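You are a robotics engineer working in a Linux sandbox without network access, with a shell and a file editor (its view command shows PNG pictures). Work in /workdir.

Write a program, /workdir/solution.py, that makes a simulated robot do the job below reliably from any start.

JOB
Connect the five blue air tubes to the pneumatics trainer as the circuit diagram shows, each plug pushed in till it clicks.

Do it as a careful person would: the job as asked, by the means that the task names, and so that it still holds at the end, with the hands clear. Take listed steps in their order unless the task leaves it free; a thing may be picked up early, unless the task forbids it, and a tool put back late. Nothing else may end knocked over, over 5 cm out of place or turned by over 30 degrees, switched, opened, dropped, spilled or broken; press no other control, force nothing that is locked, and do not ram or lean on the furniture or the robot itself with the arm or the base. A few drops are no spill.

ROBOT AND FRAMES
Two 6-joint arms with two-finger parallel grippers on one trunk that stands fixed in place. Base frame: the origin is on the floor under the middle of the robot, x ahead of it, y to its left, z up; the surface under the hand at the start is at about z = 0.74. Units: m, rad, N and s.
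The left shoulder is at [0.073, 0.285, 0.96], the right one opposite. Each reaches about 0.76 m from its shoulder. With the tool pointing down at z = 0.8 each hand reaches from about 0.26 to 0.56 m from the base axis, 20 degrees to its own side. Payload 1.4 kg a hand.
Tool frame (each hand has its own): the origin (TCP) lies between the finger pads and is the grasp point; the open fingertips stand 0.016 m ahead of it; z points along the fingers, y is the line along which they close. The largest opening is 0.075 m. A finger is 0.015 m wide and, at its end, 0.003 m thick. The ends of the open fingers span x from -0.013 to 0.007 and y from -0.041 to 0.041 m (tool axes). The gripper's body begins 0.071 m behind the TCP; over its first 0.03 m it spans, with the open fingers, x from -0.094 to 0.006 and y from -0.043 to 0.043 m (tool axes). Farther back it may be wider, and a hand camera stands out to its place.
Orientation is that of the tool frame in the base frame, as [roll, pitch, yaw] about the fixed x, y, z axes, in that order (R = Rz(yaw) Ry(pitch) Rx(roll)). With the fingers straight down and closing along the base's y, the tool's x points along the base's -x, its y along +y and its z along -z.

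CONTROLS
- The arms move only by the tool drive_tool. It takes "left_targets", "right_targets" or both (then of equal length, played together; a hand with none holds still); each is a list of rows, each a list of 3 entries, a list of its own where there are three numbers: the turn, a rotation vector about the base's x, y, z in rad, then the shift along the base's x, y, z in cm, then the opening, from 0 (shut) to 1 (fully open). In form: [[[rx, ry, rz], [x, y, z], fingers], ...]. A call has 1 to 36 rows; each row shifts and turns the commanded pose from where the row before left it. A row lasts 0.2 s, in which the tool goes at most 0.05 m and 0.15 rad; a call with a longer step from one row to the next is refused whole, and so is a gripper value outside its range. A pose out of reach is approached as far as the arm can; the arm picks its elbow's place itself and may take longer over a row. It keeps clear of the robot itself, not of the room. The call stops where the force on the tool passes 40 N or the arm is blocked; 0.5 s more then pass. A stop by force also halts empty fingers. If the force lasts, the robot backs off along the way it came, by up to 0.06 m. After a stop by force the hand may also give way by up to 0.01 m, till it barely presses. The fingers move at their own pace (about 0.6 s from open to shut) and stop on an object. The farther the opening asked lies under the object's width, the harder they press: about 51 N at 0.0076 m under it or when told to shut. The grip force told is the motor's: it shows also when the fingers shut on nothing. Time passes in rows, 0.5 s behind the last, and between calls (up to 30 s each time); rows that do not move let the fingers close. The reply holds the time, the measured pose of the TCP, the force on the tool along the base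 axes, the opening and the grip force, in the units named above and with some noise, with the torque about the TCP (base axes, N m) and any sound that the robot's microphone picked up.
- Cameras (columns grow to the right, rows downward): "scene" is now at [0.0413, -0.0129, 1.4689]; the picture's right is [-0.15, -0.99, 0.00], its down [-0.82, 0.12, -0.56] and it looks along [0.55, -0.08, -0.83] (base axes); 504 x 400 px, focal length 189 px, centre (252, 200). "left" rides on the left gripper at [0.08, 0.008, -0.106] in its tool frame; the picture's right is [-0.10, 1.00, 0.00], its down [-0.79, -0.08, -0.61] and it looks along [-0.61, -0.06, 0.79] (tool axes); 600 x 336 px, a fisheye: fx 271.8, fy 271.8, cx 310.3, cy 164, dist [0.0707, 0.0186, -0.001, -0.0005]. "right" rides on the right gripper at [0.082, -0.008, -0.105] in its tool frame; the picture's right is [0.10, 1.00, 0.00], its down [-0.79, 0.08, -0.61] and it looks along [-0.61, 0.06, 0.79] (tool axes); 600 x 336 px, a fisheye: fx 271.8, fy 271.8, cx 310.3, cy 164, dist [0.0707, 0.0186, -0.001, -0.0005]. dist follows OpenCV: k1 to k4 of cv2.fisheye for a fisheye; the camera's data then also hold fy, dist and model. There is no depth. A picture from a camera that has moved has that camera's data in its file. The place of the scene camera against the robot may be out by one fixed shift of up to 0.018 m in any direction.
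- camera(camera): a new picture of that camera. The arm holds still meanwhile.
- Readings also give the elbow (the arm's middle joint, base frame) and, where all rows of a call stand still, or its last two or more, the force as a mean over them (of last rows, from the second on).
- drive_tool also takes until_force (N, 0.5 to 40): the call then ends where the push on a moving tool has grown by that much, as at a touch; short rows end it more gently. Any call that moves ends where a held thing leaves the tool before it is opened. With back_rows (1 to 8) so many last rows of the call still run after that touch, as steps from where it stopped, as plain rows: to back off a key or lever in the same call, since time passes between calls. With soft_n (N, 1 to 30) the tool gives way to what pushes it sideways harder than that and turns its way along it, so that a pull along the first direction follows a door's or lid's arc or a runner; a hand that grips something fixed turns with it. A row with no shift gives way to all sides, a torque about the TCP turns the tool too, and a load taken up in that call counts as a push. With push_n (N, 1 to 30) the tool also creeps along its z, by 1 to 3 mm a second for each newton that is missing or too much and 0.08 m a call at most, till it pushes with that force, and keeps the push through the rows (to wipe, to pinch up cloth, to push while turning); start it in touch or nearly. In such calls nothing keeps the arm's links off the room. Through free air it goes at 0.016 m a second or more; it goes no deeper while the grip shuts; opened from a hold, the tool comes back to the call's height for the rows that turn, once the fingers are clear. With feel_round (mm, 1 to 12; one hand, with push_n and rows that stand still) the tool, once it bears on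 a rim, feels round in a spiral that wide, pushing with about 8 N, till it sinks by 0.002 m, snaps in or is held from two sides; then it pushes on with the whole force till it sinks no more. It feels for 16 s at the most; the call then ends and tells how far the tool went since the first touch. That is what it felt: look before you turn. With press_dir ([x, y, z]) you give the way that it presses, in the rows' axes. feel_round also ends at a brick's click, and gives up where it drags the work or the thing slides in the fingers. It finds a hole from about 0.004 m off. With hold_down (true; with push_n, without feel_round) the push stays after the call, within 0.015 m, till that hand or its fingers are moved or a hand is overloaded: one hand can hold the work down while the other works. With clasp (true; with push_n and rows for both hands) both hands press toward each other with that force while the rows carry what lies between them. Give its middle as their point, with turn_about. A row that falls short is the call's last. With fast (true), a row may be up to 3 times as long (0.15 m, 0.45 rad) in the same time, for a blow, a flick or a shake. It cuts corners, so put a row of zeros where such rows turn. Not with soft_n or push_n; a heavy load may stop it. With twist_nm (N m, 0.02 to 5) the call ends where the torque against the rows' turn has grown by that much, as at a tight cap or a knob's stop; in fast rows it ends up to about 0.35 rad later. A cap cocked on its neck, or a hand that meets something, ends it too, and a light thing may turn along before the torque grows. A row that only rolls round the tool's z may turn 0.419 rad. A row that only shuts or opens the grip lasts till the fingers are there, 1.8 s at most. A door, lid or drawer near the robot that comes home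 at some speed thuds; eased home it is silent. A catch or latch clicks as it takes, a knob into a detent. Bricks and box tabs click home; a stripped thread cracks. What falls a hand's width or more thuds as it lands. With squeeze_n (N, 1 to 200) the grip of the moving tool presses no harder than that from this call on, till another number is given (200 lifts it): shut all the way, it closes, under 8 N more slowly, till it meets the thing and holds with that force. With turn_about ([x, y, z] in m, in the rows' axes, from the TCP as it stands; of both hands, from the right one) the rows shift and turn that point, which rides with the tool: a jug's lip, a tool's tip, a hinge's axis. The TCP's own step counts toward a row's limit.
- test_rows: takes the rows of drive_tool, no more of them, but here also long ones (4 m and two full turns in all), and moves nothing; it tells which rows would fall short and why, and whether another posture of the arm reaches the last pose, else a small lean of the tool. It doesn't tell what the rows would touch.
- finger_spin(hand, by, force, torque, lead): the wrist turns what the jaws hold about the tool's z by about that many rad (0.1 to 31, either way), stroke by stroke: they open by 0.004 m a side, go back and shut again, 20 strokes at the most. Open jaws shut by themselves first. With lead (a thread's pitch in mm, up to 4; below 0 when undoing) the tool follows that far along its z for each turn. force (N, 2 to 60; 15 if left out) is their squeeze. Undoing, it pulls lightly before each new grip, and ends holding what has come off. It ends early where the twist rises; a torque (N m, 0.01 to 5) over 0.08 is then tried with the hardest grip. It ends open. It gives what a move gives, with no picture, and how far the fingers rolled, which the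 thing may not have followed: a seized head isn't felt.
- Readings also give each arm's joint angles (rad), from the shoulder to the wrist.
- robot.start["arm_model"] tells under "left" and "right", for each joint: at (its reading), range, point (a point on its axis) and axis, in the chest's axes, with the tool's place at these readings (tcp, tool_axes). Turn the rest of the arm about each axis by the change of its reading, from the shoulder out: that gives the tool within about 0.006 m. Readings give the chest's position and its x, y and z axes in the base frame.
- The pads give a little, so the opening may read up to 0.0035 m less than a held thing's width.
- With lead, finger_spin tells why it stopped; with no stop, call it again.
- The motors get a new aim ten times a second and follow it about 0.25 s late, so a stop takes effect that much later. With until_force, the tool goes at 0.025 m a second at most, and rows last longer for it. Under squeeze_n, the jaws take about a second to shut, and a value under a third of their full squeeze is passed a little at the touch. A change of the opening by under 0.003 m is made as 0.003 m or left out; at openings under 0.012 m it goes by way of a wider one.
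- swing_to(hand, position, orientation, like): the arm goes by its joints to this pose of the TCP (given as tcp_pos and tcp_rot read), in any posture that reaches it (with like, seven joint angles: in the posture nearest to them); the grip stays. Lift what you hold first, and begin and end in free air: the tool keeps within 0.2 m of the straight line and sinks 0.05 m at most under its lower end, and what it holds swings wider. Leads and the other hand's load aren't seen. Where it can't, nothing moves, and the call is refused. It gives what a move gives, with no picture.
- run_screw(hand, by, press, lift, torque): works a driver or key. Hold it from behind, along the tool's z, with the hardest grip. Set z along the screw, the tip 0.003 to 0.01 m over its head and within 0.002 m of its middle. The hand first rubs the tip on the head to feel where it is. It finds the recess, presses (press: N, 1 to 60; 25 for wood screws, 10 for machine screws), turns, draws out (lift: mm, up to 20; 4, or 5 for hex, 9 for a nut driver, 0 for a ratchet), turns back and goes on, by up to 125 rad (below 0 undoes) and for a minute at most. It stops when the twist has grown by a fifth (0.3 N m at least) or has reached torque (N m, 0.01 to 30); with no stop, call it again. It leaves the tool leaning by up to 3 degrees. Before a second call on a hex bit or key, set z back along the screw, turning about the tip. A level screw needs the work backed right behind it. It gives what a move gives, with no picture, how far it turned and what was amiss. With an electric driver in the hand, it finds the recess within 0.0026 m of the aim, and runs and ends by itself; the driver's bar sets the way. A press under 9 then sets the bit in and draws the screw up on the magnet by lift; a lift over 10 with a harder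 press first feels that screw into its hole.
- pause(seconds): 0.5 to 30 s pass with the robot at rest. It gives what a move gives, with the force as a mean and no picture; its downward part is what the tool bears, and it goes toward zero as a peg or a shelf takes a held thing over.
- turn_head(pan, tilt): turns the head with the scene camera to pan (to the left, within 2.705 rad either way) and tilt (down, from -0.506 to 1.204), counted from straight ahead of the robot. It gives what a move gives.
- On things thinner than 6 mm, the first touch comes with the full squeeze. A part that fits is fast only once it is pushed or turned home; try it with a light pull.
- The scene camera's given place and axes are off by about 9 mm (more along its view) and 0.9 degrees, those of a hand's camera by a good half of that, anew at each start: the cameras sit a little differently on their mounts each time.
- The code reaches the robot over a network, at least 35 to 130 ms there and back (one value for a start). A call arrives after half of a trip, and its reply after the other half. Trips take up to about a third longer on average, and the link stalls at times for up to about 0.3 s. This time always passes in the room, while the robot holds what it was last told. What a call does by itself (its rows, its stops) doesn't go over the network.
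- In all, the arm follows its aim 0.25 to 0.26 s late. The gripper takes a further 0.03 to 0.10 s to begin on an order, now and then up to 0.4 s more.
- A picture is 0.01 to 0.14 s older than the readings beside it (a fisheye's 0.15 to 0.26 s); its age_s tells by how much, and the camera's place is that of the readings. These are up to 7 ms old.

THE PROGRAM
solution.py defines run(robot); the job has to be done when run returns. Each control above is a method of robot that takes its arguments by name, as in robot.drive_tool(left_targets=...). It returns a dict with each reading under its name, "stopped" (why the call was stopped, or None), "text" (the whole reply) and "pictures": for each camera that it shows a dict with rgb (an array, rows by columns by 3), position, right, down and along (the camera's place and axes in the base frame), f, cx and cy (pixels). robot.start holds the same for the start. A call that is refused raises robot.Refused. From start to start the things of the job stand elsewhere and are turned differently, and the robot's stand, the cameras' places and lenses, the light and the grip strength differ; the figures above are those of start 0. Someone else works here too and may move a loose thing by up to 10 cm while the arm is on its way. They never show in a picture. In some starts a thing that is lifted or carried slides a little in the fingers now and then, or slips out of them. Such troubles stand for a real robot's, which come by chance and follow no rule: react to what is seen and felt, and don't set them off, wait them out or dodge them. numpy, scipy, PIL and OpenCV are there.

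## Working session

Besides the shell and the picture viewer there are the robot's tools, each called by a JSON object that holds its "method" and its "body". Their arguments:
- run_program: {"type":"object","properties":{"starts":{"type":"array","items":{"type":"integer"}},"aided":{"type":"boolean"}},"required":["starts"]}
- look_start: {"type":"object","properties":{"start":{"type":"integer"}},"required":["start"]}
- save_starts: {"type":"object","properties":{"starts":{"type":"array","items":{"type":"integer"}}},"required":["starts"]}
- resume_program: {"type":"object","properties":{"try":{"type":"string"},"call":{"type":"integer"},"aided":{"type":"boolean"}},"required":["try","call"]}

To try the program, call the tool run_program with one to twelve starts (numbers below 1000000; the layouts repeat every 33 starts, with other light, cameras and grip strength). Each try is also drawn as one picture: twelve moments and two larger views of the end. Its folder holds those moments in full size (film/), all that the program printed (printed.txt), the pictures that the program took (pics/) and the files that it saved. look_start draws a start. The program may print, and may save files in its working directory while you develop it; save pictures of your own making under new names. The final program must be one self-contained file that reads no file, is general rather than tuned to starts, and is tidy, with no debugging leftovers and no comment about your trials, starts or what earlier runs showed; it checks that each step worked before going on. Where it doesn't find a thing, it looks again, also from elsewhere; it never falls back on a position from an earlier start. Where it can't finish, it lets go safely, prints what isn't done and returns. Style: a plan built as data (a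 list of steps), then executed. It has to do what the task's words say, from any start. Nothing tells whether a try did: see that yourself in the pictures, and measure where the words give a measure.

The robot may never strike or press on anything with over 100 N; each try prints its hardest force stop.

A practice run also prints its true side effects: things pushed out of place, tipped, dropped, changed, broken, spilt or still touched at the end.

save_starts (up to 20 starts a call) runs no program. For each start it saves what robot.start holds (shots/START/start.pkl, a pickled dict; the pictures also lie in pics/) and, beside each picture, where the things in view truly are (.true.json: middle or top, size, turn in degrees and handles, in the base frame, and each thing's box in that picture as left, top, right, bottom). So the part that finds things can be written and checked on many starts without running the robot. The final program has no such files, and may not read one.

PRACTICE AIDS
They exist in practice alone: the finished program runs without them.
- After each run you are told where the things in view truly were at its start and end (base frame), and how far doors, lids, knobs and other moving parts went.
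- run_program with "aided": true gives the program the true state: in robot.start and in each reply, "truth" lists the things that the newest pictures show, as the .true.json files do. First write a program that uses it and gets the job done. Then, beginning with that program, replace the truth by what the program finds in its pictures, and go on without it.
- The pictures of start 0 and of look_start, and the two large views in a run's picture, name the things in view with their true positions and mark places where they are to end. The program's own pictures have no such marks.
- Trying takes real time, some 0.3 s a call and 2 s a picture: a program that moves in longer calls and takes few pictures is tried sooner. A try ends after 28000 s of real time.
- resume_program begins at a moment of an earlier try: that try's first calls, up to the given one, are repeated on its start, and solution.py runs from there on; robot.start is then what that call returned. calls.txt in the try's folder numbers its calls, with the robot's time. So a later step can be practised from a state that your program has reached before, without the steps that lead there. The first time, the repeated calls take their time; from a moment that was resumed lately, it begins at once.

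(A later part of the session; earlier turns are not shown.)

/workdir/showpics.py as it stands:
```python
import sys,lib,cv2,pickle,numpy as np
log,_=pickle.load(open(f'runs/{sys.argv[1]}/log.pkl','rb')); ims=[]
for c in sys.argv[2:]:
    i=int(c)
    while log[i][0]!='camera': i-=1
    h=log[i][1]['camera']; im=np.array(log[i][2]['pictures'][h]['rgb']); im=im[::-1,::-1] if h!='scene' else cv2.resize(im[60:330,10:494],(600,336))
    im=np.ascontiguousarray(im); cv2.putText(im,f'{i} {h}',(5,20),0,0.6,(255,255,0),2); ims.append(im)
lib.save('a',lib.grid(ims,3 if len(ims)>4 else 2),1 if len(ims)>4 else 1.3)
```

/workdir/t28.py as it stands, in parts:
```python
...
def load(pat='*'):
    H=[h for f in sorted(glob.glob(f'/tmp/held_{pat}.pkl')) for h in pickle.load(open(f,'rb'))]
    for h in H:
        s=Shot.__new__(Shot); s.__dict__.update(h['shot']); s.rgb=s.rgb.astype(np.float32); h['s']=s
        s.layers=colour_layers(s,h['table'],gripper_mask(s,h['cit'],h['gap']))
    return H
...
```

{"method": "run_program", "body": {"starts": [5,9,19,25,31,15,3,14], "aided": true}}

```text
start 5: the simulator could not run this start; take another

start 9: the simulator could not run this start; take another

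start 19: the program ran to its end; ended at 769 s after 547 calls; force stops 0; side effects: none; picture: runs/023_start19/film.png
truly, at the start (base frame, m): blue air tube middle [0.266, 0.042, 0.747]; tube plug middle [0.338, 0.129, 0.746], turned -59.0 degrees; tube plug middle [0.366, 0.077, 0.747], turned -47.0 degrees; blue air tube middle [0.286, -0.011, 0.745]; tube plug middle [0.413, -0.014, 0.746], turned -112.0 degrees; tube plug middle [0.33, -0.127, 0.747], turned -136.0 degrees; blue air tube middle [0.349, -0.113, 0.744]; tube plug middle [0.445, -0.048, 0.746], turned -77.0 degrees; tube plug middle [0.463, -0.142, 0.746], turned -83.0 degrees; blue air tube middle [0.264, -0.245, 0.748]; tube plug middle [0.307, -0.148, 0.751], turned -46.0 degrees; tube plug middle [0.354, -0.178, 0.746], turned -34.0 degrees; blue air tube middle [0.252, -0.231, 0.745]; tube plug middle [0.351, -0.286, 0.747], turned -141.0 degrees; tube plug middle [0.285, -0.341, 0.746], turned -142.0 degrees; circuit diagram middle [0.652, -0.113, 0.873], turned -92.0 degrees
truly, at the end (base frame, m): blue air tube middle [0.374, 0.164, 0.766]; tube plug middle [0.479, 0.205, 0.784], turned -90.0 degrees; tube plug middle [0.479, 0.125, 0.785], turned -89.0 degrees; blue air tube middle [0.375, 0.002, 0.766]; tube plug middle [0.479, 0.035, 0.785], turned -91.0 degrees; tube plug middle [0.479, -0.037, 0.785], turned -91.0 degrees; blue air tube middle [0.388, -0.038, 0.77]; tube plug middle [0.479, 0.079, 0.785], turned -88.0 degrees; tube plug middle [0.479, -0.152, 0.785], turned -92.0 degrees; blue air tube middle [0.289, -0.395, 0.762]; tube plug middle [0.153, -0.401, 0.645], turned -4.0 degrees; tube plug middle [0.479, -0.392, 0.785], turned 94.0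 degrees; blue air tube middle [0.381, -0.174, 0.769]; tube plug middle [0.479, -0.083, 0.785], turned -88.0 degrees; tube plug middle [0.479, -0.268, 0.785], turned -91.0 degrees; circuit diagram middle [0.652, -0.113, 0.873], turned -92.0 degrees
, in connect
    self.plug_in(pair)
    ~~~~~~~~~~~~^^^^^^
  File "solution.py", line 1617, in plug_in
    raise Trouble("no plug could be brought in")
<run_path>.Trouble: no plug could be brought in

seated 9 calls 548

start 25: the program ran to its end; ended at 1460 s after 1058 calls; force stops 0; side effects: none; picture: runs/023_start25/film.png
truly, at the start (base frame, m): blue air tube middle [0.325, 0.291, 0.744]; tube plug middle [0.389, 0.388, 0.746], turned -54.0 degrees; tube plug middle [0.433, 0.318, 0.746], turned -54.0 degrees; blue air tube middle [0.276, 0.172, 0.743]; tube plug middle [0.38, 0.157, 0.746], turned -117.0 degrees; tube plug middle [0.374, 0.137, 0.746], turned -91.0 degrees; blue air tube middle [0.368, 0.122, 0.744]; tube plug middle [0.486, 0.151, 0.746], turned -129.0 degrees; tube plug middle [0.432, 0.086, 0.746], turned -130.0 degrees; blue air tube middle [0.368, -0.119, 0.744]; tube plug middle [0.458, -0.055, 0.746], turned -73.0 degrees; tube plug middle [0.474, -0.105, 0.746], turned -61.0 degrees; blue air tube middle [0.366, -0.219, 0.746]; tube plug middle [0.459, -0.261, 0.746], turned -136.0 degrees; tube plug middle [0.449, -0.288, 0.746], turned -110.0 degrees
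truly, at the end (base frame, m): blue air tube middle [0.424, 0.316, 0.766]; tube plug middle [0.529, 0.355, 0.785], turned -90.0 degrees; tube plug middle [0.529, 0.275, 0.784], turned -89.0 degrees; blue air tube middle [0.425, 0.145, 0.763]; tube plug middle [0.528, 0.184, 0.784], turned -88.0 degrees; tube plug middle [0.528, 0.112, 0.785], turned -87.0 degrees; blue air tube middle [0.452, 0.1, 0.77]; tube plug middle [0.529, 0.229, 0.785], turned -88.0 degrees; tube plug middle [0.528, -0.001, 0.785], turned -95.0 degrees; blue air tube middle [0.475, 0.007, 0.78]; tube plug middle [0.527, -0.116, 0.784], turned -97.0 degrees; tube plug middle [0.528, 0.066, 0.785], turned -84.0 degrees; blue air tube middle [0.431, -0.145, 0.77]; tube plug middle [0.529, -0.048, 0.785], turned -88.0 degrees; tube plug middle [0.529, -0.242, 0.784], turned -90.0 degrees; teal t-shirt middle [0.448, -0.74, 0.77], its own corners (two of the hem, then the upper outer ends) [[0.371, -0.719, 0.742], [0.437, -0.769, 0.744], [0.436, -0.826, 0.741], [0.393, -0.651, 0.741]], the middle of its top edge [0.547, -0.765, 0.749], 17% lying open
seated 10 calls 1059

start 31: the program ran to its end; ended at 694 s after 513 calls; force stops 0; side effects: none; picture: runs/023_start31/film.png
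truly, at the start (base frame, m): blue air tube middle [0.318, 0.143, 0.746]; tube plug middle [0.42, 0.207, 0.746], turned -79.0 degrees; tube plug middle [0.428, 0.103, 0.747], turned -88.0 degrees; blue air tube middle [0.411, 0.112, 0.744]; tube plug middle [0.498, 0.183, 0.746], turned -73.0 degrees; tube plug middle [0.525, 0.112, 0.746], turned -69.0 degrees; blue air tube middle [0.392, 0.027, 0.744]; tube plug middle [0.51, 0.06, 0.746], turned -111.0 degrees; tube plug middle [0.48, -0.019, 0.746], turned -111.0 degrees; blue air tube middle [0.41, -0.135, 0.744]; tube plug middle [0.522, -0.161, 0.746], turned -125.0 degrees; tube plug middle [0.47, -0.235, 0.746], turned -128.0 degrees; blue air tube middle [0.369, -0.243, 0.745]; tube plug middle [0.471, -0.187, 0.747], turned -83.0 degrees; tube plug middle [0.477, -0.271, 0.746], turned -81.0 degrees
truly, at the end (base frame, m): blue air tube middle [0.424, 0.216, 0.769]; tube plug middle [0.529, 0.255, 0.785], turned -90.0 degrees; tube plug middle [0.529, 0.175, 0.785], turned -92.0 degrees; blue air tube middle [0.425, 0.047, 0.765]; tube plug middle [0.529, 0.085, 0.785], turned -90.0 degrees; tube plug middle [0.528, 0.012, 0.785], turned -90.0 degrees; blue air tube middle [0.44, 0.004, 0.77]; tube plug middle [0.529, 0.129, 0.785], turned -89.0 degrees; tube plug middle [0.528, -0.102, 0.784], turned -94.0 degrees; blue air tube middle [0.431, -0.127, 0.768]; tube plug middle [0.528, -0.033, 0.785], turned -88.0 degrees; tube plug middle [0.529, -0.218, 0.785], turned -91.0 degrees; blue air tube middle [0.431, -0.244, 0.77]; tube plug middle [0.529, -0.148, 0.785], turned -89.0 degrees; tube plug middle [0.528, -0.342, 0.785], turned -91.0 degrees
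seated 10 calls 514

start 15: the program ran to its end; ended at 709 s after 524 calls; force stops 0; side effects: none; picture: runs/023_start15/film.png
truly, at the start (base frame, m): blue air tube middle [0.355, 0.235, 0.744]; tube plug middle [0.41, 0.334, 0.746], turned -52.0 degrees; tube plug middle [0.466, 0.267, 0.746], turned -52.0 degrees; blue air tube middle [0.353, 0.188, 0.748]; tube plug middle [0.456, 0.139, 0.747], turned -137.0 degrees; tube plug middle [0.401, 0.088, 0.746], turned -132.0 degrees; blue air tube middle [0.399, 0.015, 0.744]; tube plug middle [0.496, 0.075, 0.746], turned -80.0 degrees; tube plug middle [0.51, -0.008, 0.746], turned -80.0 degrees; blue air tube middle [0.349, -0.172, 0.748]; tube plug middle [0.433, -0.093, 0.746], turned -68.0 degrees; tube plug middle [0.459, -0.164, 0.746], turned -63.0 degrees; blue air tube middle [0.357, -0.165, 0.746]; tube plug middle [0.467, -0.144, 0.747], turned -100.0 degrees; tube plug middle [0.456, -0.222, 0.746], turned -99.0 degrees; teal t-shirt middle [0.448, -0.791, 0.77], its own corners (two of the hem, then the upper outer ends) [[0.37, -0.77, 0.742], [0.437, -0.819, 0.744], [0.436, -0.876, 0.741], [0.393, -0.701, 0.741]], the middle of its top edge [0.546, -0.815, 0.749], 17% lying open
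truly, at the end (base frame, m): blue air tube middle [0.424, 0.265, 0.767]; tube plug middle [0.529, 0.305, 0.785], turned -90.0 degrees; tube plug middle [0.529, 0.225, 0.784], turned -90.0 degrees; blue air tube middle [0.425, 0.099, 0.764]; tube plug middle [0.529, 0.135, 0.784], turned -90.0 degrees; tube plug middle [0.529, 0.062, 0.784], turned -90.0 degrees; blue air tube middle [0.437, 0.065, 0.77]; tube plug middle [0.529, 0.179, 0.785], turned -87.0 degrees; tube plug middle [0.528, -0.052, 0.785], turned -94.0 degrees; blue air tube middle [0.43, -0.077, 0.768]; tube plug middle [0.528, 0.017, 0.784], turned -88.0 degrees; tube plug middle [0.528, -0.168, 0.784], turned -92.0 degrees; blue air tube middle [0.431, -0.195, 0.77]; tube plug middle [0.528, -0.098, 0.784], turned -89.0 degrees; tube plug middle [0.528, -0.292, 0.784], turned -92.0 degrees
seated 10 calls 525

start 3: the program ran to its end; ended at 391 s after 267 calls; force stops 0; side effects: none; picture: runs/023_start3/film.png
truly, at the start (base frame, m): blue air tube middle [0.392, 0.38, 0.744]; tube plug middle [0.506, 0.379, 0.746], turned -112.0 degrees; tube plug middle [0.474, 0.301, 0.746], turned -112.0 degrees; blue air tube middle [0.26, 0.044, 0.743]; tube plug middle [0.368, 0.078, 0.746], turned -94.0 degrees; tube plug middle [0.363, -0.005, 0.746], turned -94.0 degrees; blue air tube middle [0.409, -0.044, 0.754]; tube plug middle [0.503, 0.022, 0.746], turned -82.0 degrees; tube plug middle [0.516, -0.061, 0.746], turned -81.0 degrees; blue air tube middle [0.326, -0.082, 0.744]; tube plug middle [0.44, -0.075, 0.746], turned -108.0 degrees; tube plug middle [0.413, -0.155, 0.746], turned -108.0 degrees; blue air tube middle [0.35, -0.301, 0.744]; tube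 plug middle [0.448, -0.242, 0.746], turned -81.0 degrees; tube plug middle [0.461, -0.325, 0.746], turned -81.0 degrees; teal t-shirt middle [0.448, -0.791, 0.77], its own corners (two of the hem, then the upper outer ends) [[0.37, -0.77, 0.742], [0.437, -0.819, 0.744], [0.436, -0.876, 0.741], [0.393, -0.701, 0.741]], the middle of its top edge [0.546, -0.815, 0.749], 17% lying open
truly, at the end (base frame, m): blue air tube middle [0.424, 0.266, 0.767]; tube plug middle [0.529, 0.305, 0.785], turned -90.0 degrees; tube plug middle [0.529, 0.225, 0.785], turned -90.0 degrees; blue air tube middle [0.388, 0.108, 0.756]; tube plug middle [0.529, 0.135, 0.784], turned -90.0 degrees; tube plug middle [0.397, -0.032, 0.746], turned -155.0 degrees; blue air tube middle [0.419, -0.056, 0.747]; tube plug middle [0.515, 0.014, 0.746], turned -76.0 degrees; tube plug middle [0.519, -0.062, 0.747], turned -75.0 degrees; blue air tube middle [0.326, -0.082, 0.744]; tube plug middle [0.44, -0.076, 0.746], turned -109.0 degrees; tube plug middle [0.413, -0.155, 0.746], turned -108.0 degrees; blue air tube middle [0.35, -0.301, 0.744]; tube plug middle [0.448, -0.242, 0.746], turned -81.0 degrees; tube plug middle [0.461, -0.325, 0.746], turned -81.0 degrees; circuit diagram middle [0.716, 0.022, 0.873], turned -86.0 degrees
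, in connect
    self.plug_in(pair)
    ~~~~~~~~~~~~^^^^^^
  File "solution.py", line 1617, in plug_in
    raise Trouble("no plug could be brought in")
<run_path>.Trouble: no plug could be brought in

seated 3 calls 268

start 14: the simulator could not run this start; take another
```

```bash
cd /workdir; ls runs/023_start5 runs/023_start9 2>&1 | head; cat > nt.sh <<'E'
#!/bin/bash
# nt.sh RUN FROM TO : condensed notes
awk -v a=${2:-0} -v b=${3:-99999} '$1>=a && $1<=b' runs/$1/notes.txt | grep -vE "approach|lag|at grasp|closed 0|refit|held 0|probe|pulse 22.*True|partner ok|certainty [1-9][0-9]\.|diagram" | cut -c1-${4:-170}
E
chmod +x nt.sh; ./nt.sh 023_start3 100; ./nt.sh 023_start19 400
```

```text
runs/023_start5:
pics
printed.txt
solution.py

runs/023_start9:
pics
printed.txt
solution.py
109 pulse 22 [ 4.4  0.2 -1.5] False
110 stopped left stopped in row 9 (left hand): the arm was blocked; the commanded pose is now the measured one
110 pulse 26 [ 6.3 -1.  -2.2] True
114 resync True [-8.2 -3.4 -3.6 -9.6 35.  -4.8]
122 options [('l', 3, 0.079, 0.9), ('l', 3, 0.021, 1.9), ('l', 4, -0.064, 2.1), ('r', 4, -0.064, 2.3), ('l', 4, -0.156, 3.4)]
122 GRASP (3, 4) left 3 [-0.172 -0.226  0.007] -0.0793 0.45 -0.01 0.03 0.9199 None
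159 options [('l', None, 0.03, 2.2), ('r', None, 0.03, 2.2), ('r', None, 0.03, 2.3), ('l', None, 0.047, 2.5), ('r', None, 0.047, 2.5)]
159 GRASP (3, 4) left None [-0.191 -0.275  0.006] -1.168 0.0 -0.0 0.03 0.9046 [ 0.029 -0.016  0.004 -0.    -0.     0.039]
165 closed on tube 0.0051
180 certainty 0.0
180 PARTNER NOT FOUND [ 0.397 -0.032  0.746]
180 options []
180 no grasp
189 certainty 0.0
189 PARTNER NOT FOUND [ 0.397 -0.032  0.746]
189 options []
189 no grasp
198 certainty 0.0
198 PARTNER NOT FOUND [ 0.397 -0.032  0.746]
198 options []
198 no grasp
206 certainty 0.0
206 PARTNER NOT FOUND [ 0.397 -0.032  0.746]
206 options []
206 no grasp
215 certainty 0.0
215 PARTNER NOT FOUND [ 0.397 -0.032  0.746]
215 options []
215 no grasp
224 certainty 0.0
224 PARTNER NOT FOUND [ 0.397 -0.032  0.746]
224 options []
224 no grasp
232 certainty 0.0
232 PARTNER NOT FOUND [ 0.397 -0.032  0.746]
232 options []
232 no grasp
241 certainty 0.0
241 PARTNER NOT FOUND [ 0.397 -0.032  0.746]
241 options []
241 no grasp
250 certainty 0.0
250 PARTNER NOT FOUND [ 0.397 -0.032  0.746]
250 options []
250 no grasp
258 certainty 0.0
258 PARTNER NOT FOUND [ 0.397 -0.032  0.746]
258 options []
258 no grasp
267 certainty 0.0
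267 PARTNER NOT FOUND [ 0.397 -0.032  0.746]
267 options []
267 no grasp
267 Traceback (most recent call last):
419 options [('r', 9, -0.194, 3.7)]
419 GRASP (7, 9) right 9 [-0.138 -0.399  0.01 ] 0.051 0.45 -0.006 0.024 3.7479 None
459 certainty 0.0
459 PARTNER NOT FOUND [ 0.153 -0.401  0.645]
459 options []
459 no grasp
467 certainty 0.0
467 PARTNER NOT FOUND [ 0.153 -0.401  0.645]
467 options []
467 no grasp
475 certainty 0.0
475 PARTNER NOT FOUND [ 0.153 -0.401  0.645]
475 options []
475 no grasp
483 certainty 0.0
483 PARTNER NOT FOUND [ 0.153 -0.401  0.645]
483 options []
483 no grasp
491 certainty 0.0
491 PARTNER NOT FOUND [ 0.153 -0.401  0.645]
491 options []
491 no grasp
499 certainty 0.0
499 PARTNER NOT FOUND [ 0.153 -0.401  0.645]
499 options []
499 no grasp
507 certainty 0.0
507 PARTNER NOT FOUND [ 0.153 -0.401  0.645]
507 options []
507 no grasp
515 certainty 0.0
515 PARTNER NOT FOUND [ 0.153 -0.401  0.645]
515 options []
515 no grasp
523 certainty 0.0
523 PARTNER NOT FOUND [ 0.153 -0.401  0.645]
523 options []
523 no grasp
531 certainty 0.0
531 PARTNER NOT FOUND [ 0.153 -0.401  0.645]
531 options []
531 no grasp
539 certainty 0.0
539 PARTNER NOT FOUND [ 0.153 -0.401  0.645]
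539 options []
539 no grasp
547 certainty 0.0
547 PARTNER NOT FOUND [ 0.153 -0.401  0.645]
547 options []
547 no grasp
547 Traceback (most recent call last):
```

```bash
cd /workdir; cat runs/023_start5/printed.txt | head -5; ls runs/023_start5/pics | tail -2;  ls runs/023_start9/pics | tail -2; ls runs/023_start14/pics | tail -2; python3 showpics.py 023_start3 153 157 159 174 176 178 180 189 198; cp v/a.png v/b.png;  python3 showpics.py 023_start19 49 330 371 413 417 419 430 455 457
```

```text
325_right.json
325_right.png
443_left.json
443_left.png
303_left.json
303_left.png
```

View /workdir/v/b.png

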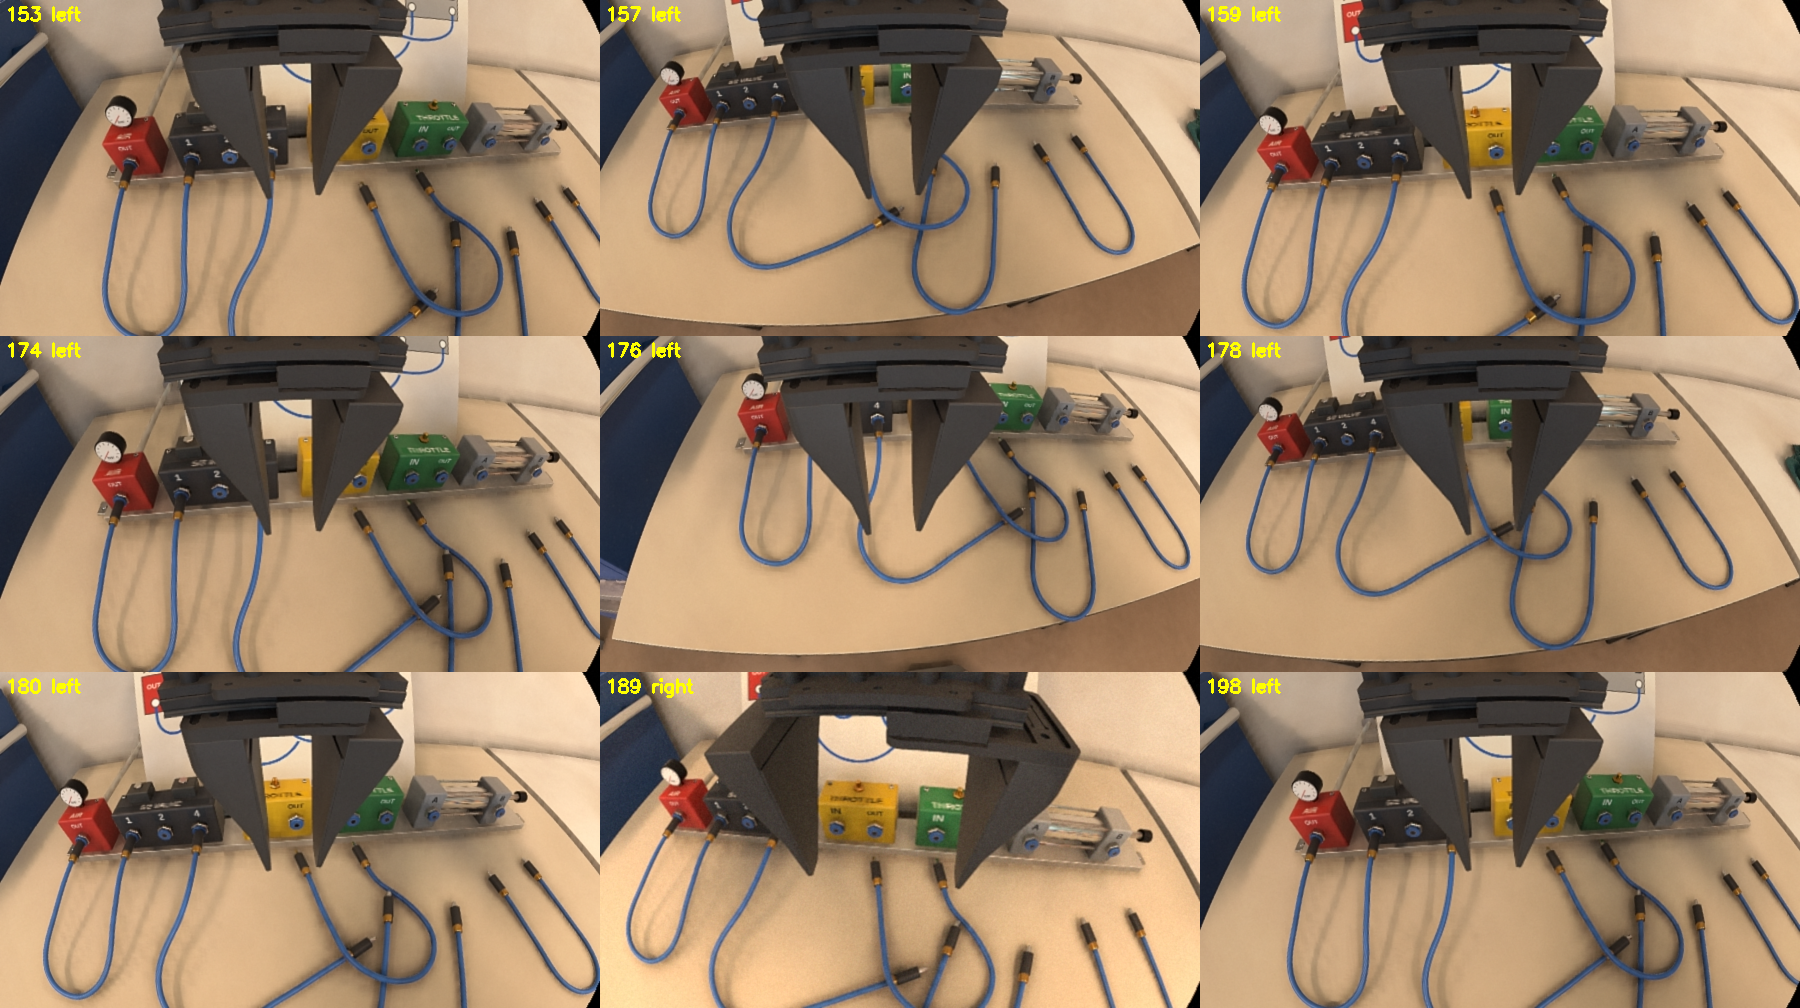

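View /workdir/v/a.png

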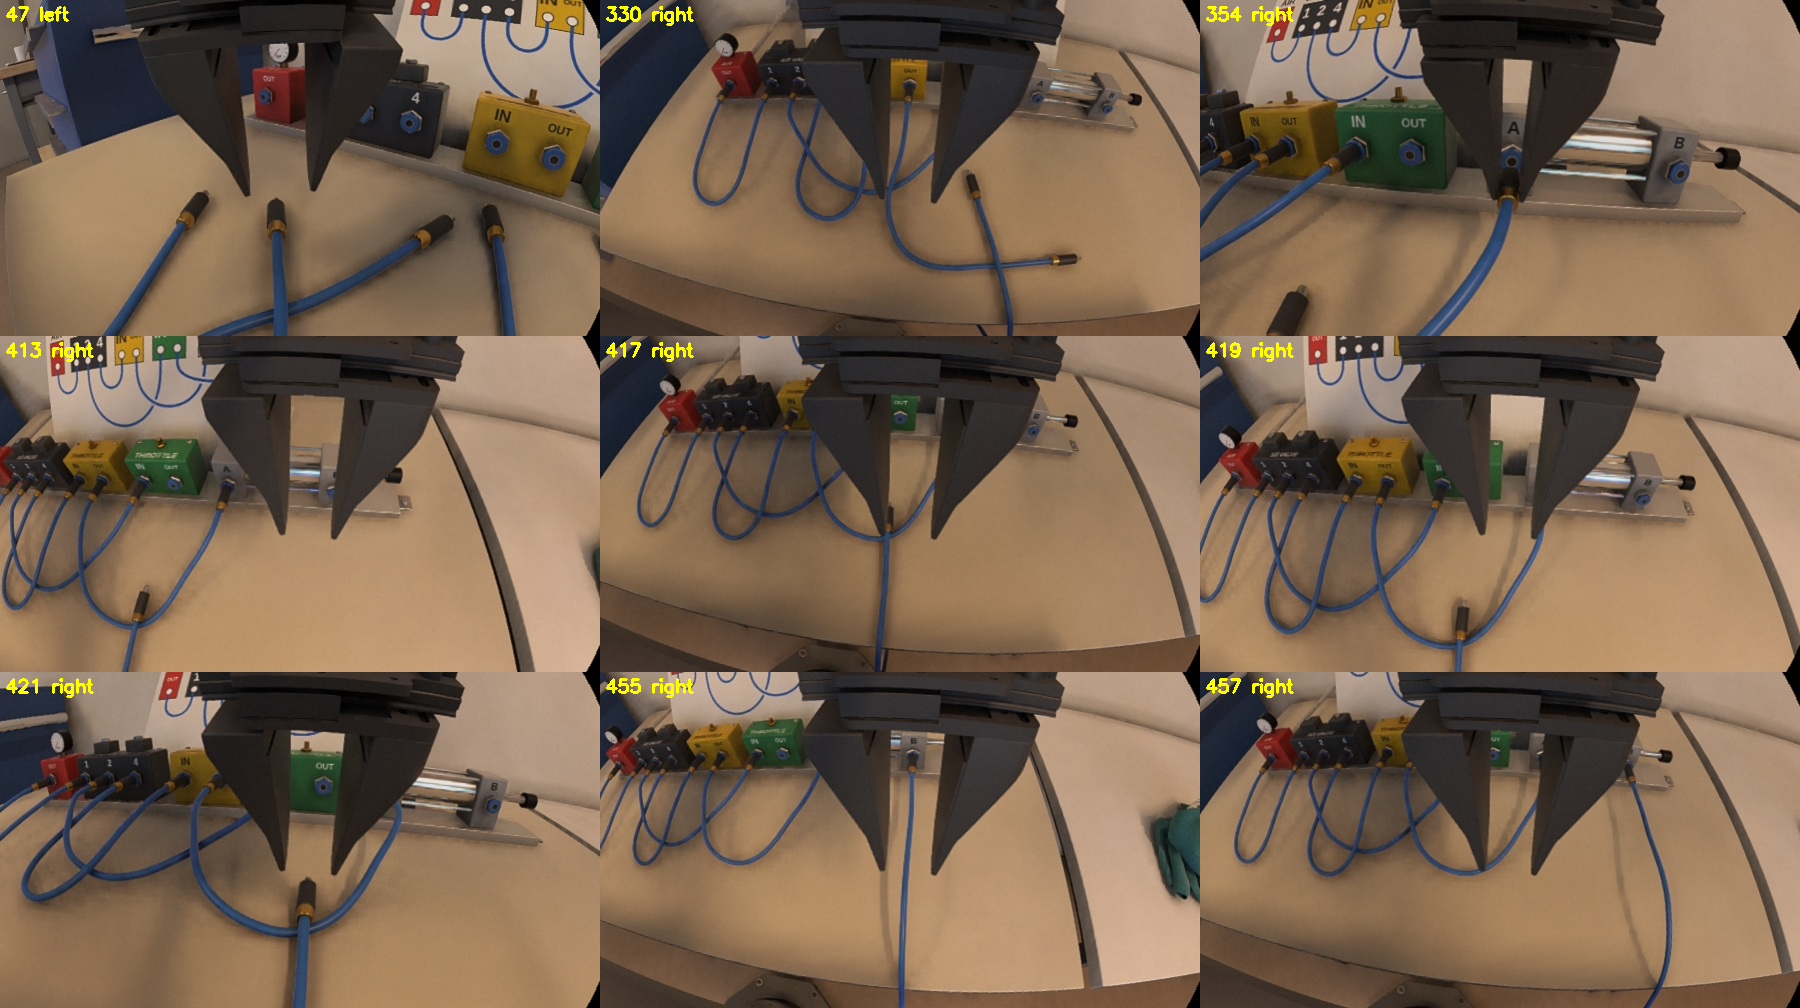

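```bash
cd /workdir; free -m; cat /sys/fs/cgroup/memory.max /sys/fs/cgroup/memory.events /sys/fs/cgroup/memory.peak 2>/dev/null; df -h . | tail -1; du -sh runs; for s in 5 9 14 3 19 25 31 15; do echo $s $(stat -c %y runs/023_start$s/solution.py | cut -c12-19) $(ls -t --time-style=+%T -l runs/023_start$s/pics | sed -n '2p;$p' | awk '{print $6,$7}'); done; ./nt.sh 023_start25 40 1100 150 | grep -v options | grep -v "closed on" | head -90
```

```text
               total        used        free      shared  buff/cache   available
Mem:            3984         358        3257          13         593        3625
Swap:              0           0           0
/dev/vda        252G  4.1G   78G   6% /
1.7G	runs
5 16:15:01 00:00:00 000_left.json 00:00:00 325_right.png
9 16:11:49 00:00:00 000_left.json 00:00:00 443_left.png
14 16:15:13 00:00:00 000_left.json 00:00:00 303_left.png
3 16:15:09 00:00:00 000_left.json 00:00:00 306_right.png
19 16:15:13 00:00:00 000_left.json 00:00:00 597_right.png
25 16:11:45 00:00:00 000_left.json 00:00:00 987_right.png
31 16:11:52 00:00:00 000_left.json 00:00:00 563_scene.png
15 16:11:53 00:00:00 000_left.json 00:00:00 574_scene.png
45 GRASP (0, 1) left 0 [-0.151  0.033  0.007] 0.6429 0.45 -0.01 0.03 0.0965 None
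82 GRASP (0, 1) left 1 [-0.035 -0.101  0.004] -0.2196 0.45 -0.01 0.03 0.0 None
109 pulse 22 [ 4.3 -0.2 -0.8] False
110 stopped left stopped in row 9 (left hand): the arm was blocked; the commanded pose is now the measured one
110 pulse 26 [ 6.9 -1.1 -0.7] True
114 resync True [ -7.9  -3.6  -3.1 -11.6  37.5  -2.5]
122 GRASP (3, 4) left 4 [-0.167 -0.218  0.007] -0.0197 0.3 -0.01 0.019 0.4835 None
161 GRASP (3, 4) left 3 [-0.061 -0.113  0.006] 0.5015 0.45 -0.01 0.03 0.0 None
196 GRASP (2, 6) left 2 [-0.053 -0.209  0.007] -0.6475 0.3 -0.01 0.03 1.1972 None
232 GRASP (2, 6) left None [-0.095 -0.226  0.006] 0.2633 0.0 -0.0 0.019 3.812 [ 0.033 -0.001  0.004  0.     0.     0.656]
256 GRASP (2, 6) left 6 [-0.019 -0.209  0.007] -0.0681 0.45 -0.01 0.03 0.0 None
296 GRASP (5, 8) right 8 [-0.08  -0.414  0.008] 0.2276 0.45 -0.01 0.03 2.0722 None
340 GRASP (5, 8) right 5 [-0.046 -0.586  0.006] -0.3353 0.45 -0.01 0.03 0.1404 None
442 pulse 22 [  9.4 -20.6 -20.2] False
443 pulse 26 [ 17.1 -28.4 -22.7] False
485 TROUBLE the plug does not go into yellow OUT
497 certainty 4.3439
497 GRASP (5, 8) right None [-0.099 -0.565  0.015] -0.3745 0.0 -0.0 0.03 1.8712 [-0.1  0.2  0.  -0.  -0.   1.6]
512 TROUBLE the tube is caught
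524 GRASP (5, 8) right None [-0.117 -0.496  0.015] 0.9613 0.0 -0.0 0.03 1.8491 [-0.061  0.134  0.004  0.    -0.     0.4  ]
548 GRASP (5, 8) right 5 [-0.091 -0.439  0.009] 0.9812 0.45 -0.006 0.019 1.0816 None
560 TROUBLE the fingers did not close on the plug
572 GRASP (5, 8) right 5 [-0.091 -0.433  0.008] 0.9858 0.45 -0.01 0.024 0.2604 None
584 TROUBLE the fingers did not close on the plug
596 GRASP (5, 8) right 5 [-0.098 -0.434  0.009] 1.1716 0.45 -0.01 0.03 0.1404 None
638 GRASP (7, 9) right 7 [-0.08  -0.612  0.006] -0.5507 0.45 -0.01 0.03 0.6292 None
764 TROUBLE the plug does not go into green OUT
776 GRASP (7, 9) right 7 [-0.08  -0.583  0.007] -0.3034 0.45 -0.01 0.03 0.54 None
913 TROUBLE the plug does not go into green OUT
925 GRASP (7, 9) right 7 [-0.098 -0.547  0.007] -0.007 0.45 -0.01 0.03 0.4332 None
979 resync False [17.8  2.6  0.7  4.6 -6.4  0.8]
1009 GRASP (7, 9) right 9 [-0.082 -0.543  0.007] -0.6746 0.45 -0.01 0.03 0.0 None
```

```bash
cd /workdir; awk '$1>=340 && $1<=485' runs/023_start25/notes.txt | grep -E "held|probe|pulse|refit|closed" | cut -c1-150 | head -30;  awk '$1>=638 && $1<=1009' runs/023_start25/notes.txt | grep -E "held|probe|pulse|refit|closed" | cut -c1-150 | head -50; grep -c lag runs/023_start25/notes.txt
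```

```text
342 refit [-1.5  2.   2. ] 0.6315 [0.702 0.774 0.998] [-2.   0.6 -0.3 -0.4 -2.1  0. ]
346 closed 0.0104 [-0.8 -0.5  0.1 -5.7 -0.8 -6.5]
361 held 0.0104 [-3.1 -1.   2.   1.3 -8.  -5. ] [-3.6 -1.   1.2  1.4 -5.6 -5. ] [0.995 0.99  0.983]
366 held 0.0104 [-3.2  0.7 -1.1  0.3 -0.1  0. ] [-3.   0.7 -1.1  0.3  0.2  0. ] [0.758 0.996 0.98 ]
373 probe [ 0.004  0.011 -0.037] [11.8  2.6  7.6] 0.0001
382 probe [-0.874 -0.265 -0.662] [12.5  3.7  7.2] 0.0
391 probe [-0.728 -0.252 -0.663] [15.2 -6.4 -0.5] 0.0109
400 probe [-0.712 -0.224 -0.665] [16.4  8.5 19. ] 0.0
408 held 0.0104 [-4.6 -0.4  0.9  0.9 -6.3 -6. ] [-4.2 -0.3  1.6  0.9 -6.2 -6. ] [1.    0.977 0.993]
413 held 0.0104 [-2.7  0.3 -0.9  0.2 -0.   0. ] [-2.8  0.3 -1.1  0.2  0.4  0. ] [0.719 0.996 0.98 ]
418 probe [ 0.006  0.012 -0.04 ] [10.7  4.2  8.8] 0.0
423 probe [-1.9 -0.1  0.5] [ 4.6 -1.2  4.7] 0.0433
432 probe [-0.081 -0.076  0.015] [6.9 0.4 4.4] 0.3315
441 probe [ 2.5  0.2 -0.2] [9.3 1.5 3.1] 0.6237
442 pulse 22 [  9.4 -20.6 -20.2] False
443 pulse 26 [ 17.1 -28.4 -22.7] False
451 held 0.0104 [-3.3 -0.8  1.8  1.2 -6.7 -6. ] [-3.7 -0.8  1.3  1.3 -6.5 -6. ] [1.    0.994 0.986]
456 held 0.0104 [-2.2 -0.3 -0.6  0.2 -0.5  0. ] [-1.8 -0.3 -0.7  0.2 -0.3  0. ] [0.787 0.994 0.987]
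459 probe [ 0.005  0.011 -0.036] [ 3.2 -3.1  2.8] 0.0599
468 probe [ 0.881 -0.013 -0.246] [ 3.9 -2.3  3.2] 0.0747
473 probe [ 1.3  0.  -0.4] [ 3.6 -3.3  4.4] 0.0109
482 probe [ 1.4  0.1 -0.5] [ 4.  -0.   5.2] 0.0072
640 refit [-0.074 -0.259  0.236] 0.7022 [0.785 0.86  0.999] [-0.8 -0.9 -1.1  0.  -2.   0. ]
650 closed 0.0104 [-9.1 -0.7  1.4  0.2 14.8  1.5]
662 held 0.0104 [-2.9 -0.4  0.4  1.7 -8.  -6. ] [-2.8 -0.4  0.7  1.7 -7.6 -6. ] [0.944 0.938 0.946]
667 held 0.0104 [-2.1 -1.5 -1.4  1.7 -0.9  1. ] [-2.  -1.5 -3.   1.7 -6.8  1. ] [0.06  0.982 0.811]
674 probe [ 0.007  0.009 -0.044] [ 1.  -0.6  5.8] 0.0115
679 probe [-0.825 -0.013  0.269] [ 1.  -0.9  6.1] 0.0088
684 probe [-0.916 -0.021  0.332] [ 1.2 -0.3  6.4] 0.0045
689 probe [-0.887 -0.022  0.36 ] [ 0.9 -1.8  7.2] 0.0039
696 held 0.0101 [-2.7 -0.4  1.1  1.3 -8.1 -6. ] [-2.7 -0.4  1.1  1.3 -8.  -6. ] [0.992 0.961 0.991]
701 held 0.0104 [-2.2 -1.  -0.7  0.4 -0.5  2. ] [-1.8 -1.  -3.6  0.4 -8.7  2. ] [0.089 1.    0.922]
708 probe [ 0.007  0.008 -0.044] [ 1.3 -1.3  4.6] 0.036
717 probe [-0.583 -0.014  0.218] [ 1.4 -1.1  6.6] 0.0038
722 probe [-0.601 -0.02   0.314] [ 1.2 -1.6  6.3] 0.003
727 probe [-0.669 -0.021  0.331] [ 1.4 -1.5  7.6] 0.0039
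734 held 0.0104 [-2.7 -0.4  0.7  1.1 -7.8 -5. ] [-2.4 -0.4  0.8  1.1 -7.2 -5. ] [0.997 0.989 0.991]
739 held 0.0104 [-1.2 -1.1 -0.8  0.5 -0.3  2. ] [-2.1 -1.1 -3.3  0.5 -8.9  2. ] [0.094 0.998 0.866]
744 probe [ 0.011  0.014 -0.043] [ 1.3 -1.2  6.9] 0.0039
749 probe [-0.589 -0.063  0.447] [ 1.5 -1.   6.8] 0.0036
754 probe [-0.567 -0.078  0.434] [ 1.5 -1.1  6.4] 0.0027
761 probe [-0.557 -0.055  0.431] [ 1.4 -1.8  7.3] 0.0031
778 refit [-0.384  0.633  0.709] 0.6886 [0.738 0.827 0.982] [-1.8 -0.3 -0.1  0.8 -1.8  0. ]
788 closed 0.0104 [-9.6  0.5  1.7 -1.6 11.9  5.5]
799 held 0.0104 [-3.5 -0.4  0.5  1.7 -8.4 -6. ] [-3.5 -0.4  1.1  1.8 -7.7 -6. ] [0.91  0.942 0.999]
804 held 0.0104 [-2.4 -1.1 -0.7  1.3 -0.6  1. ] [-2.4 -1.1 -2.   1.3 -5.9  1. ] [0.151 0.976 0.896]
811 probe [ 0.006  0.008 -0.044] [ 0.7 -1.2  6.8] 0.0057
820 probe [-1.1 -0.1  0.6] [ 0.4 -0.2  7.7] 0.0051
825 probe [-1.3 -0.   0.9] [ 0.4 -1.4  8.2] 0.0014
830 probe [-1.4 -0.1  1.2] [ 0.6 -1.5  9. ] 0.0004
837 held 0.0104 [-3.5 -0.2  1.4  0.3 -7.6 -6. ] [-3.6 -0.2  1.5  0.3 -7.5 -6. ] [0.921 0.939 1.   ]
842 held 0.0101 [-3.9  0.4 -0.1  0.6 -0.6  1. ] [-3.5  0.4 -1.5  0.7 -6.2  1. ] [0.086 0.974 0.921]
849 probe [ 0.007  0.008 -0.045] [-0.2 -2.6  7.4] 0.0031
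858 probe [-1.9 -0.2  1.1] [-0.1 -1.4  8.3] 0.0026
863 probe [-2.  -0.3  1.4] [ 0.  -2.2  9.8] 0.0171
870 probe [-2.1 -0.4  2.7] [ 0.2 -1.6  9.7] 0.018
877 held 0.0101 [-4.1  0.1  1.4  0.9 -7.9 -5. ] [-3.8  0.1  1.7  0.9 -7.1 -5. ] [0.949 0.961 1.   ]
882 held 0.0101 [-2.5 -1.3 -0.7  0.4 -0.3  1. ] [-3.7 -1.3 -1.8  0.3 -5.9  1. ] [0.109 0.944 0.875]
889 probe [ 0.007  0.01  -0.044] [ 0.5 -0.9  8.4] 0.0026
898 probe [-1.3 -0.1  1.3] [ 0.6 -0.5  8.9] 0.001
903 probe [-1.4 -0.   1.7] [12.2  2.4 16.8] 0.0
910 probe [-1.2 -0.   1.7] [12.5  1.9 16.8] 0.0
927 refit [-0.202  0.266  0.399] 0.749 [0.707 0.836 0.999] [-2.2 -1.1 -0.5 -0.2 -2.5  0. ]
937 closed 0.0104 [-11.9  -0.8   2.3  -5.5   9.5   2.9]
947 held 0.0104 [-2.7 -0.8  1.   0.3 -8.4 -6. ] [-2.6 -0.8  1.1  0.3 -6.8 -6. ] [0.932 0.926 0.998]
951 held 0.0104 [-2.  -1.3 -1.6  0.3 -0.5  1. ] [-1.8 -1.3 -1.7  0.3 -1.1  1. ] [0.264 0.966 0.847]
956 probe [ 0.006  0.01  -0.042] [ 1.6 -0.1  9.4] 0.0057
965 probe [-0.6 -0.1  2. ] [ 9.7  1.  14.7] 0.0
972 probe [-1.9 -0.1  1.9] [12.5  0.1 17.7] 0.0
977 probe [-1.1 -0.   2.1] [ 9.5 -1.9 14.5] 0.0
985 held 0.0104 [-3.4 -0.4  0.4  1.2 -6.8 -5. ] [-3.3 -0.4  0.5  1.2 -7.2 -5. ] [0.934 0.951 0.996]
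989 held 0.0104 [-2.4 -1.8 -1.2  0.8 -0.6  2. ] [-2.7 -1.8 -1.   0.8 -0.9  2. ] [0.379 0.989 0.976]
200
```

```bash
cd /workdir; python3 showpics.py 023_start25 294 338 362 370 497 636 660 670 1058
```

```text
(no output)
```

View /workdir/v/a.png

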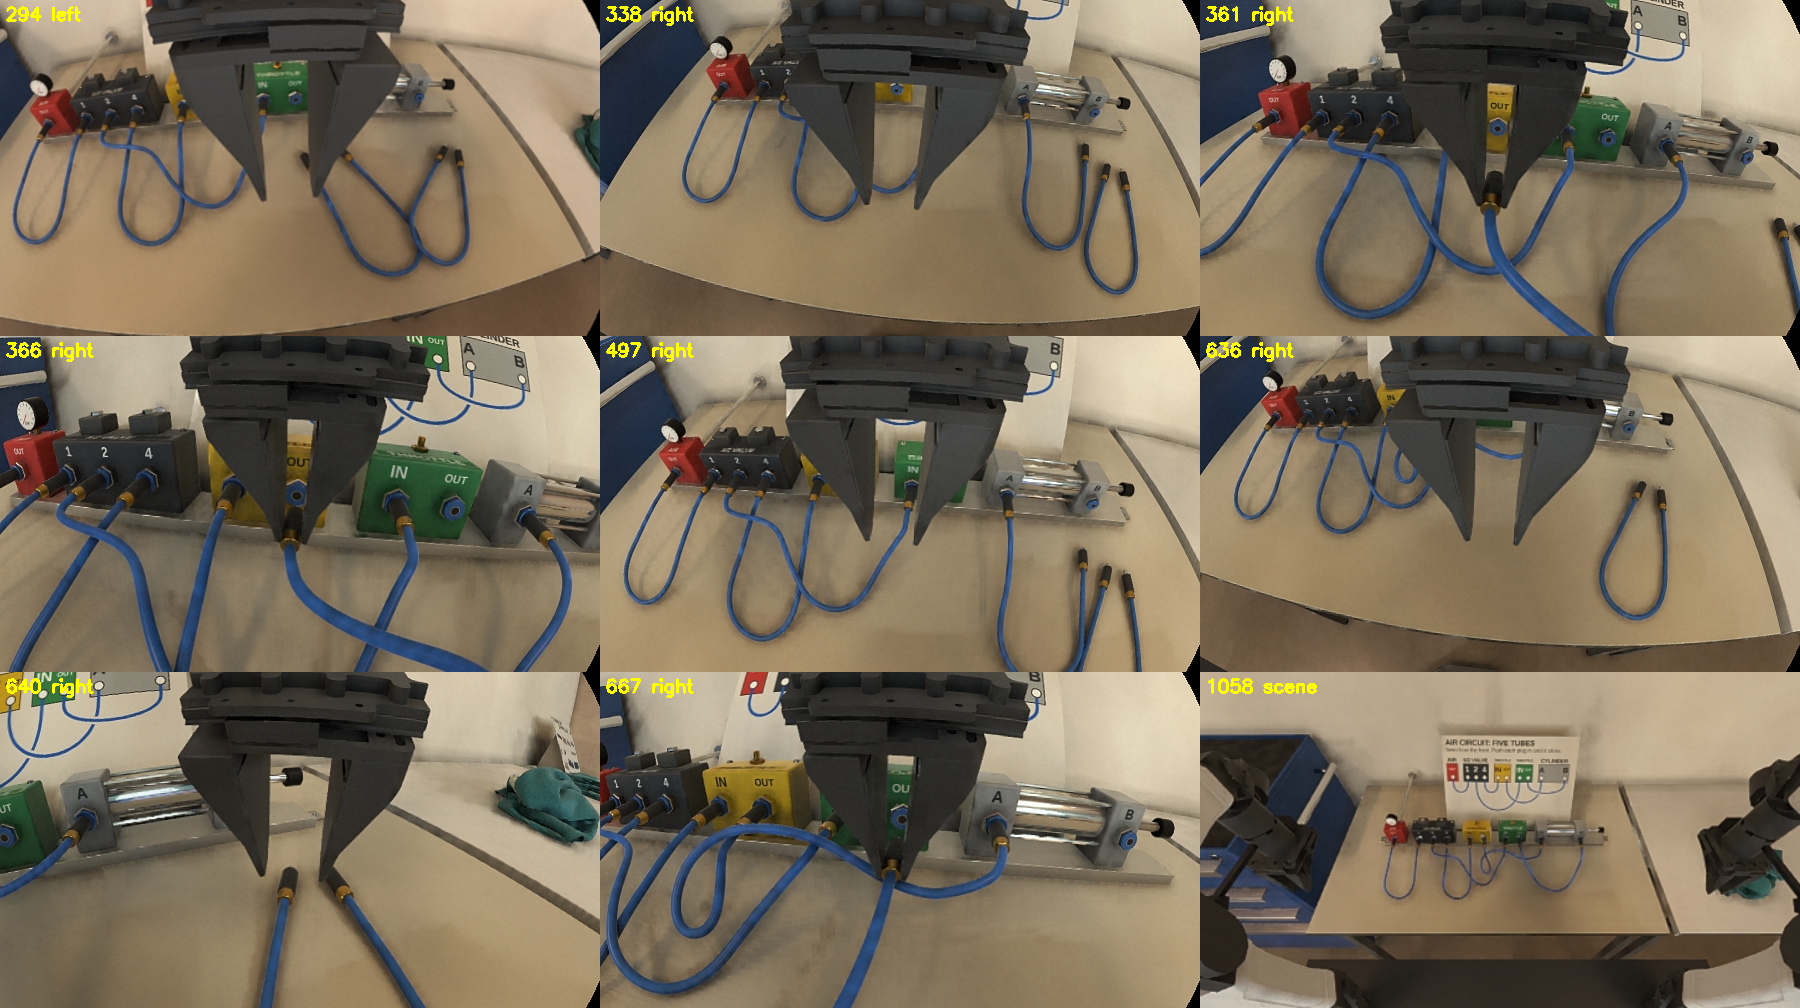

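```bash
cd /workdir; awk '$1>=346 && $1<=392' runs/023_start25/notes.txt | grep -E "lag|approach|stopped|resync" | cut -c1-60 | paste - - - ;echo;  awk '$1>=497 && $1<=675' runs/023_start25/notes.txt | grep -E "lag|approach|stopped|resync|TROUB" | cut -c1-45 | paste - - - -; python3 - <<'E'
import pickle
log,_=pickle.load(open('runs/023_start25/log.pkl','rb'))
for i in (358,359,360,362,363,364,365,368,370,372,373):
    r=log[i][2]; print(i,r['right_ft_force'],r['right_joint angles'],r['text'][-150:] if i==364 else '')
import collections,re
c=collections.Counter()
for n,k,r in log[1:]:
    if n=='drive_tool':
        t=re.sub(r'[-\d.]+','#',r['text']); c[t[:0]+' | '.join(l[:110] for l in t.split('\n') if not re.match(r'(left|right|clock|chest|head)',l))[:300]]+=1
for k,v in c.most_common(12): print(v,k)
E
```

```text
347   lag [ 2.5 -1.3  3.5]	348   lag [4.6 0.9 4.7]	349   lag [ 3.8 -0.1  3.9]
350   lag [3.2 2.3 3.5]	351   lag [ 0.3  1.2 -1.3]	352   lag [ 0.2  1.6 -0.8]
353   lag [-0.1  1.2  0.3]	354   lag [-0.1  2.1  0. ]	355   lag [0.2 3.2 0.4]
356   lag [ 0.   4.  -0.6]	357   lag [-1.7  2.  -1.3]	358   lag [-0.7  2.  -1.5]
359   lag [-1.6  2.5 -1.7]	362   lag [ 1.9  1.5 -0.1]	363   lag [1.8 1.3 0.9]
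364   lag [2.2 0.5 1.1]	368   approach [0.1 1.9 4.3]	370   approach [ 0.5  1.3 -1. ]
372   approach [1.8 2.  3.7]	377   approach [0.1 0.5 1.5]	379   approach [1.8 1.7 5.9]
381   approach [2.5 1.  4.5]	386   approach [-0.5 -1.5 -2.3]	388   approach [0.6 0.  1.1]
390   approach [2.  2.  5.3]		

501   approach [ 4.2 -2.5 -3.6]	504   lag [10.1 -0.9  6. ]	505   lag [10.9 -0.2  6. ]	506   lag [9.9 0.6 4.1]
507   lag [7.7 0.1 2. ]	508   lag [6.8 0.7 2.4]	509   lag [5.4 1.3 2.3]	510   lag [0.6 2.8 2.4]
511   lag [-6.9 10.4  1. ]	512   lag [-14.6  22.7  -1.5]	512 TROUBLE the tube is caught	528   approach [ 3.1 -2.3 -0.2]
531   lag [8.5 1.1 7.3]	532   lag [8.4 0.6 5. ]	533   lag [ 5.8 -0.3  1.7]	534   lag [6.9 2.4 1.4]
535   lag [0.7 5.9 1.3]	536   lag [-3.  13.4  1.3]	552   approach [ 7.2  2.2 -3.1]	554   approach [ 7.   0.9 -1.4]
556   approach [ 6.6  0.8 -0.8]	558   approach [ 6.7 -0.1 -0.2]	560 TROUBLE the fingers did not close on the 	576   approach [5.2 0.3 0.1]
578   approach [ 5.4  0.2 -0.3]	580   approach [ 4.6  0.4 -0.2]	582   approach [ 5.6 -0.9 -0.2]	584 TROUBLE the fingers did not close on the 
600   approach [5.5 0.5 5.2]	603   lag [10.   2.9 10.5]	604   lag [11.4  3.9 11.6]	605   lag [11.6  3.3 10.8]
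606   lag [10.8  2.5  4.6]	607   lag [9.9 2.1 5.3]	608   lag [9.4 2.6 5.9]	609   lag [8.3 3.9 6.1]
610   lag [7.5 5.1 6.3]	611   lag [7.4 7.  6.8]	614   lag [12.4  5.3  5.9]	615   lag [13.   5.3  6.8]
616   lag [12.8  3.9  5.9]	620   approach [ 8.7 -0.1  4.6]	622   approach [8.4 0.4 2.6]	624   approach [8.5 0.9 1.5]
642   approach [ 8.3 -3.1  1.2]	644   approach [ 9.1 -1.1  1.1]	646   approach [ 8.4 -0.3  0.6]	648   approach [ 8.6 -0.6  0.7]
651   lag [10.3  1.6  6.9]	652   lag [12.5  1.4  7.9]	653   lag [12.7  1.   9.1]	654   lag [11.   3.4  8.5]
655   lag [10.1  3.2  5.6]	656   lag [11.5  3.   5.5]	657   lag [12.   2.7  6.1]	658   lag [10.6  2.8  5.1]
659   lag [10.9  2.4  4.4]	660   lag [10.5  2.2  5. ]	663   lag [13.5 -0.1  4.5]	664   lag [14.   1.2  5.5]
665   lag [14.   1.   5.2]	669   approach [12.5 -1.   1.7]	671   approach [12.  -0.9  1.6]	673   approach [12.4 -0.4  0.6]
358 [0.8, 0.2, -0.4] [0.801, 0.801, 0.0, 1.314, 0.745, 1.801, 0.829] 
359 [3.9, 2.8, 0.0] [0.852, 0.876, 0.0, 1.178, 0.813, 1.798, 0.846] 
360 [0.5, -1.3, 0.6] [0.852, 0.876, 0.0, 1.178, 0.813, 1.798, 0.848] 
362 [-3.1, -3.7, -0.6] [0.826, 0.927, 0.0, 1.105, 0.808, 1.805, 0.819] 
363 [-4.6, -4.6, 0.1] [0.801, 0.986, 0.0, 1.018, 0.801, 1.824, 0.782] 
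364 [4.8, 3.6, -0.7] [0.78, 1.052, 0.0, 0.911, 0.805, 1.843, 0.747] 
chest position: [-0.0, 0.0002, 0.9601]
chest axes: [[1.0, 0.0, 0.0], [0.0, 1.0, 0.0], [0.0, 0.0, 1.0]]
head pan, tilt: [0.002, 0.951]
stops so far: 1
365 [-2.9, -1.8, -0.2] [0.747, 1.164, 0.0, 0.738, 0.857, 1.838, 0.717] 
368 [-3.4, -2.4, -1.0] [0.73, 1.253, 0.0, 0.572, 0.935, 1.836, 0.702] 
370 [-2.9, -2.3, -0.5] [0.73, 1.244, 0.0, 0.571, 0.941, 1.836, 0.703] 
372 [-7.8, -7.3, -0.5] [0.731, 1.257, 0.0, 0.564, 0.946, 1.836, 0.703] 
373 [-8.1, -4.8, -1.0] [0.724, 1.304, 0.0, 0.44, 0.976, 1.852, 0.7] 
813 stops so far: #
77 
8 heard: snap | stops so far: #
1 heard: snap
1 heard: snap | stops so far: # | stopped in row # (left hand): the arm was blocked; the commanded pose is now the measured one
```

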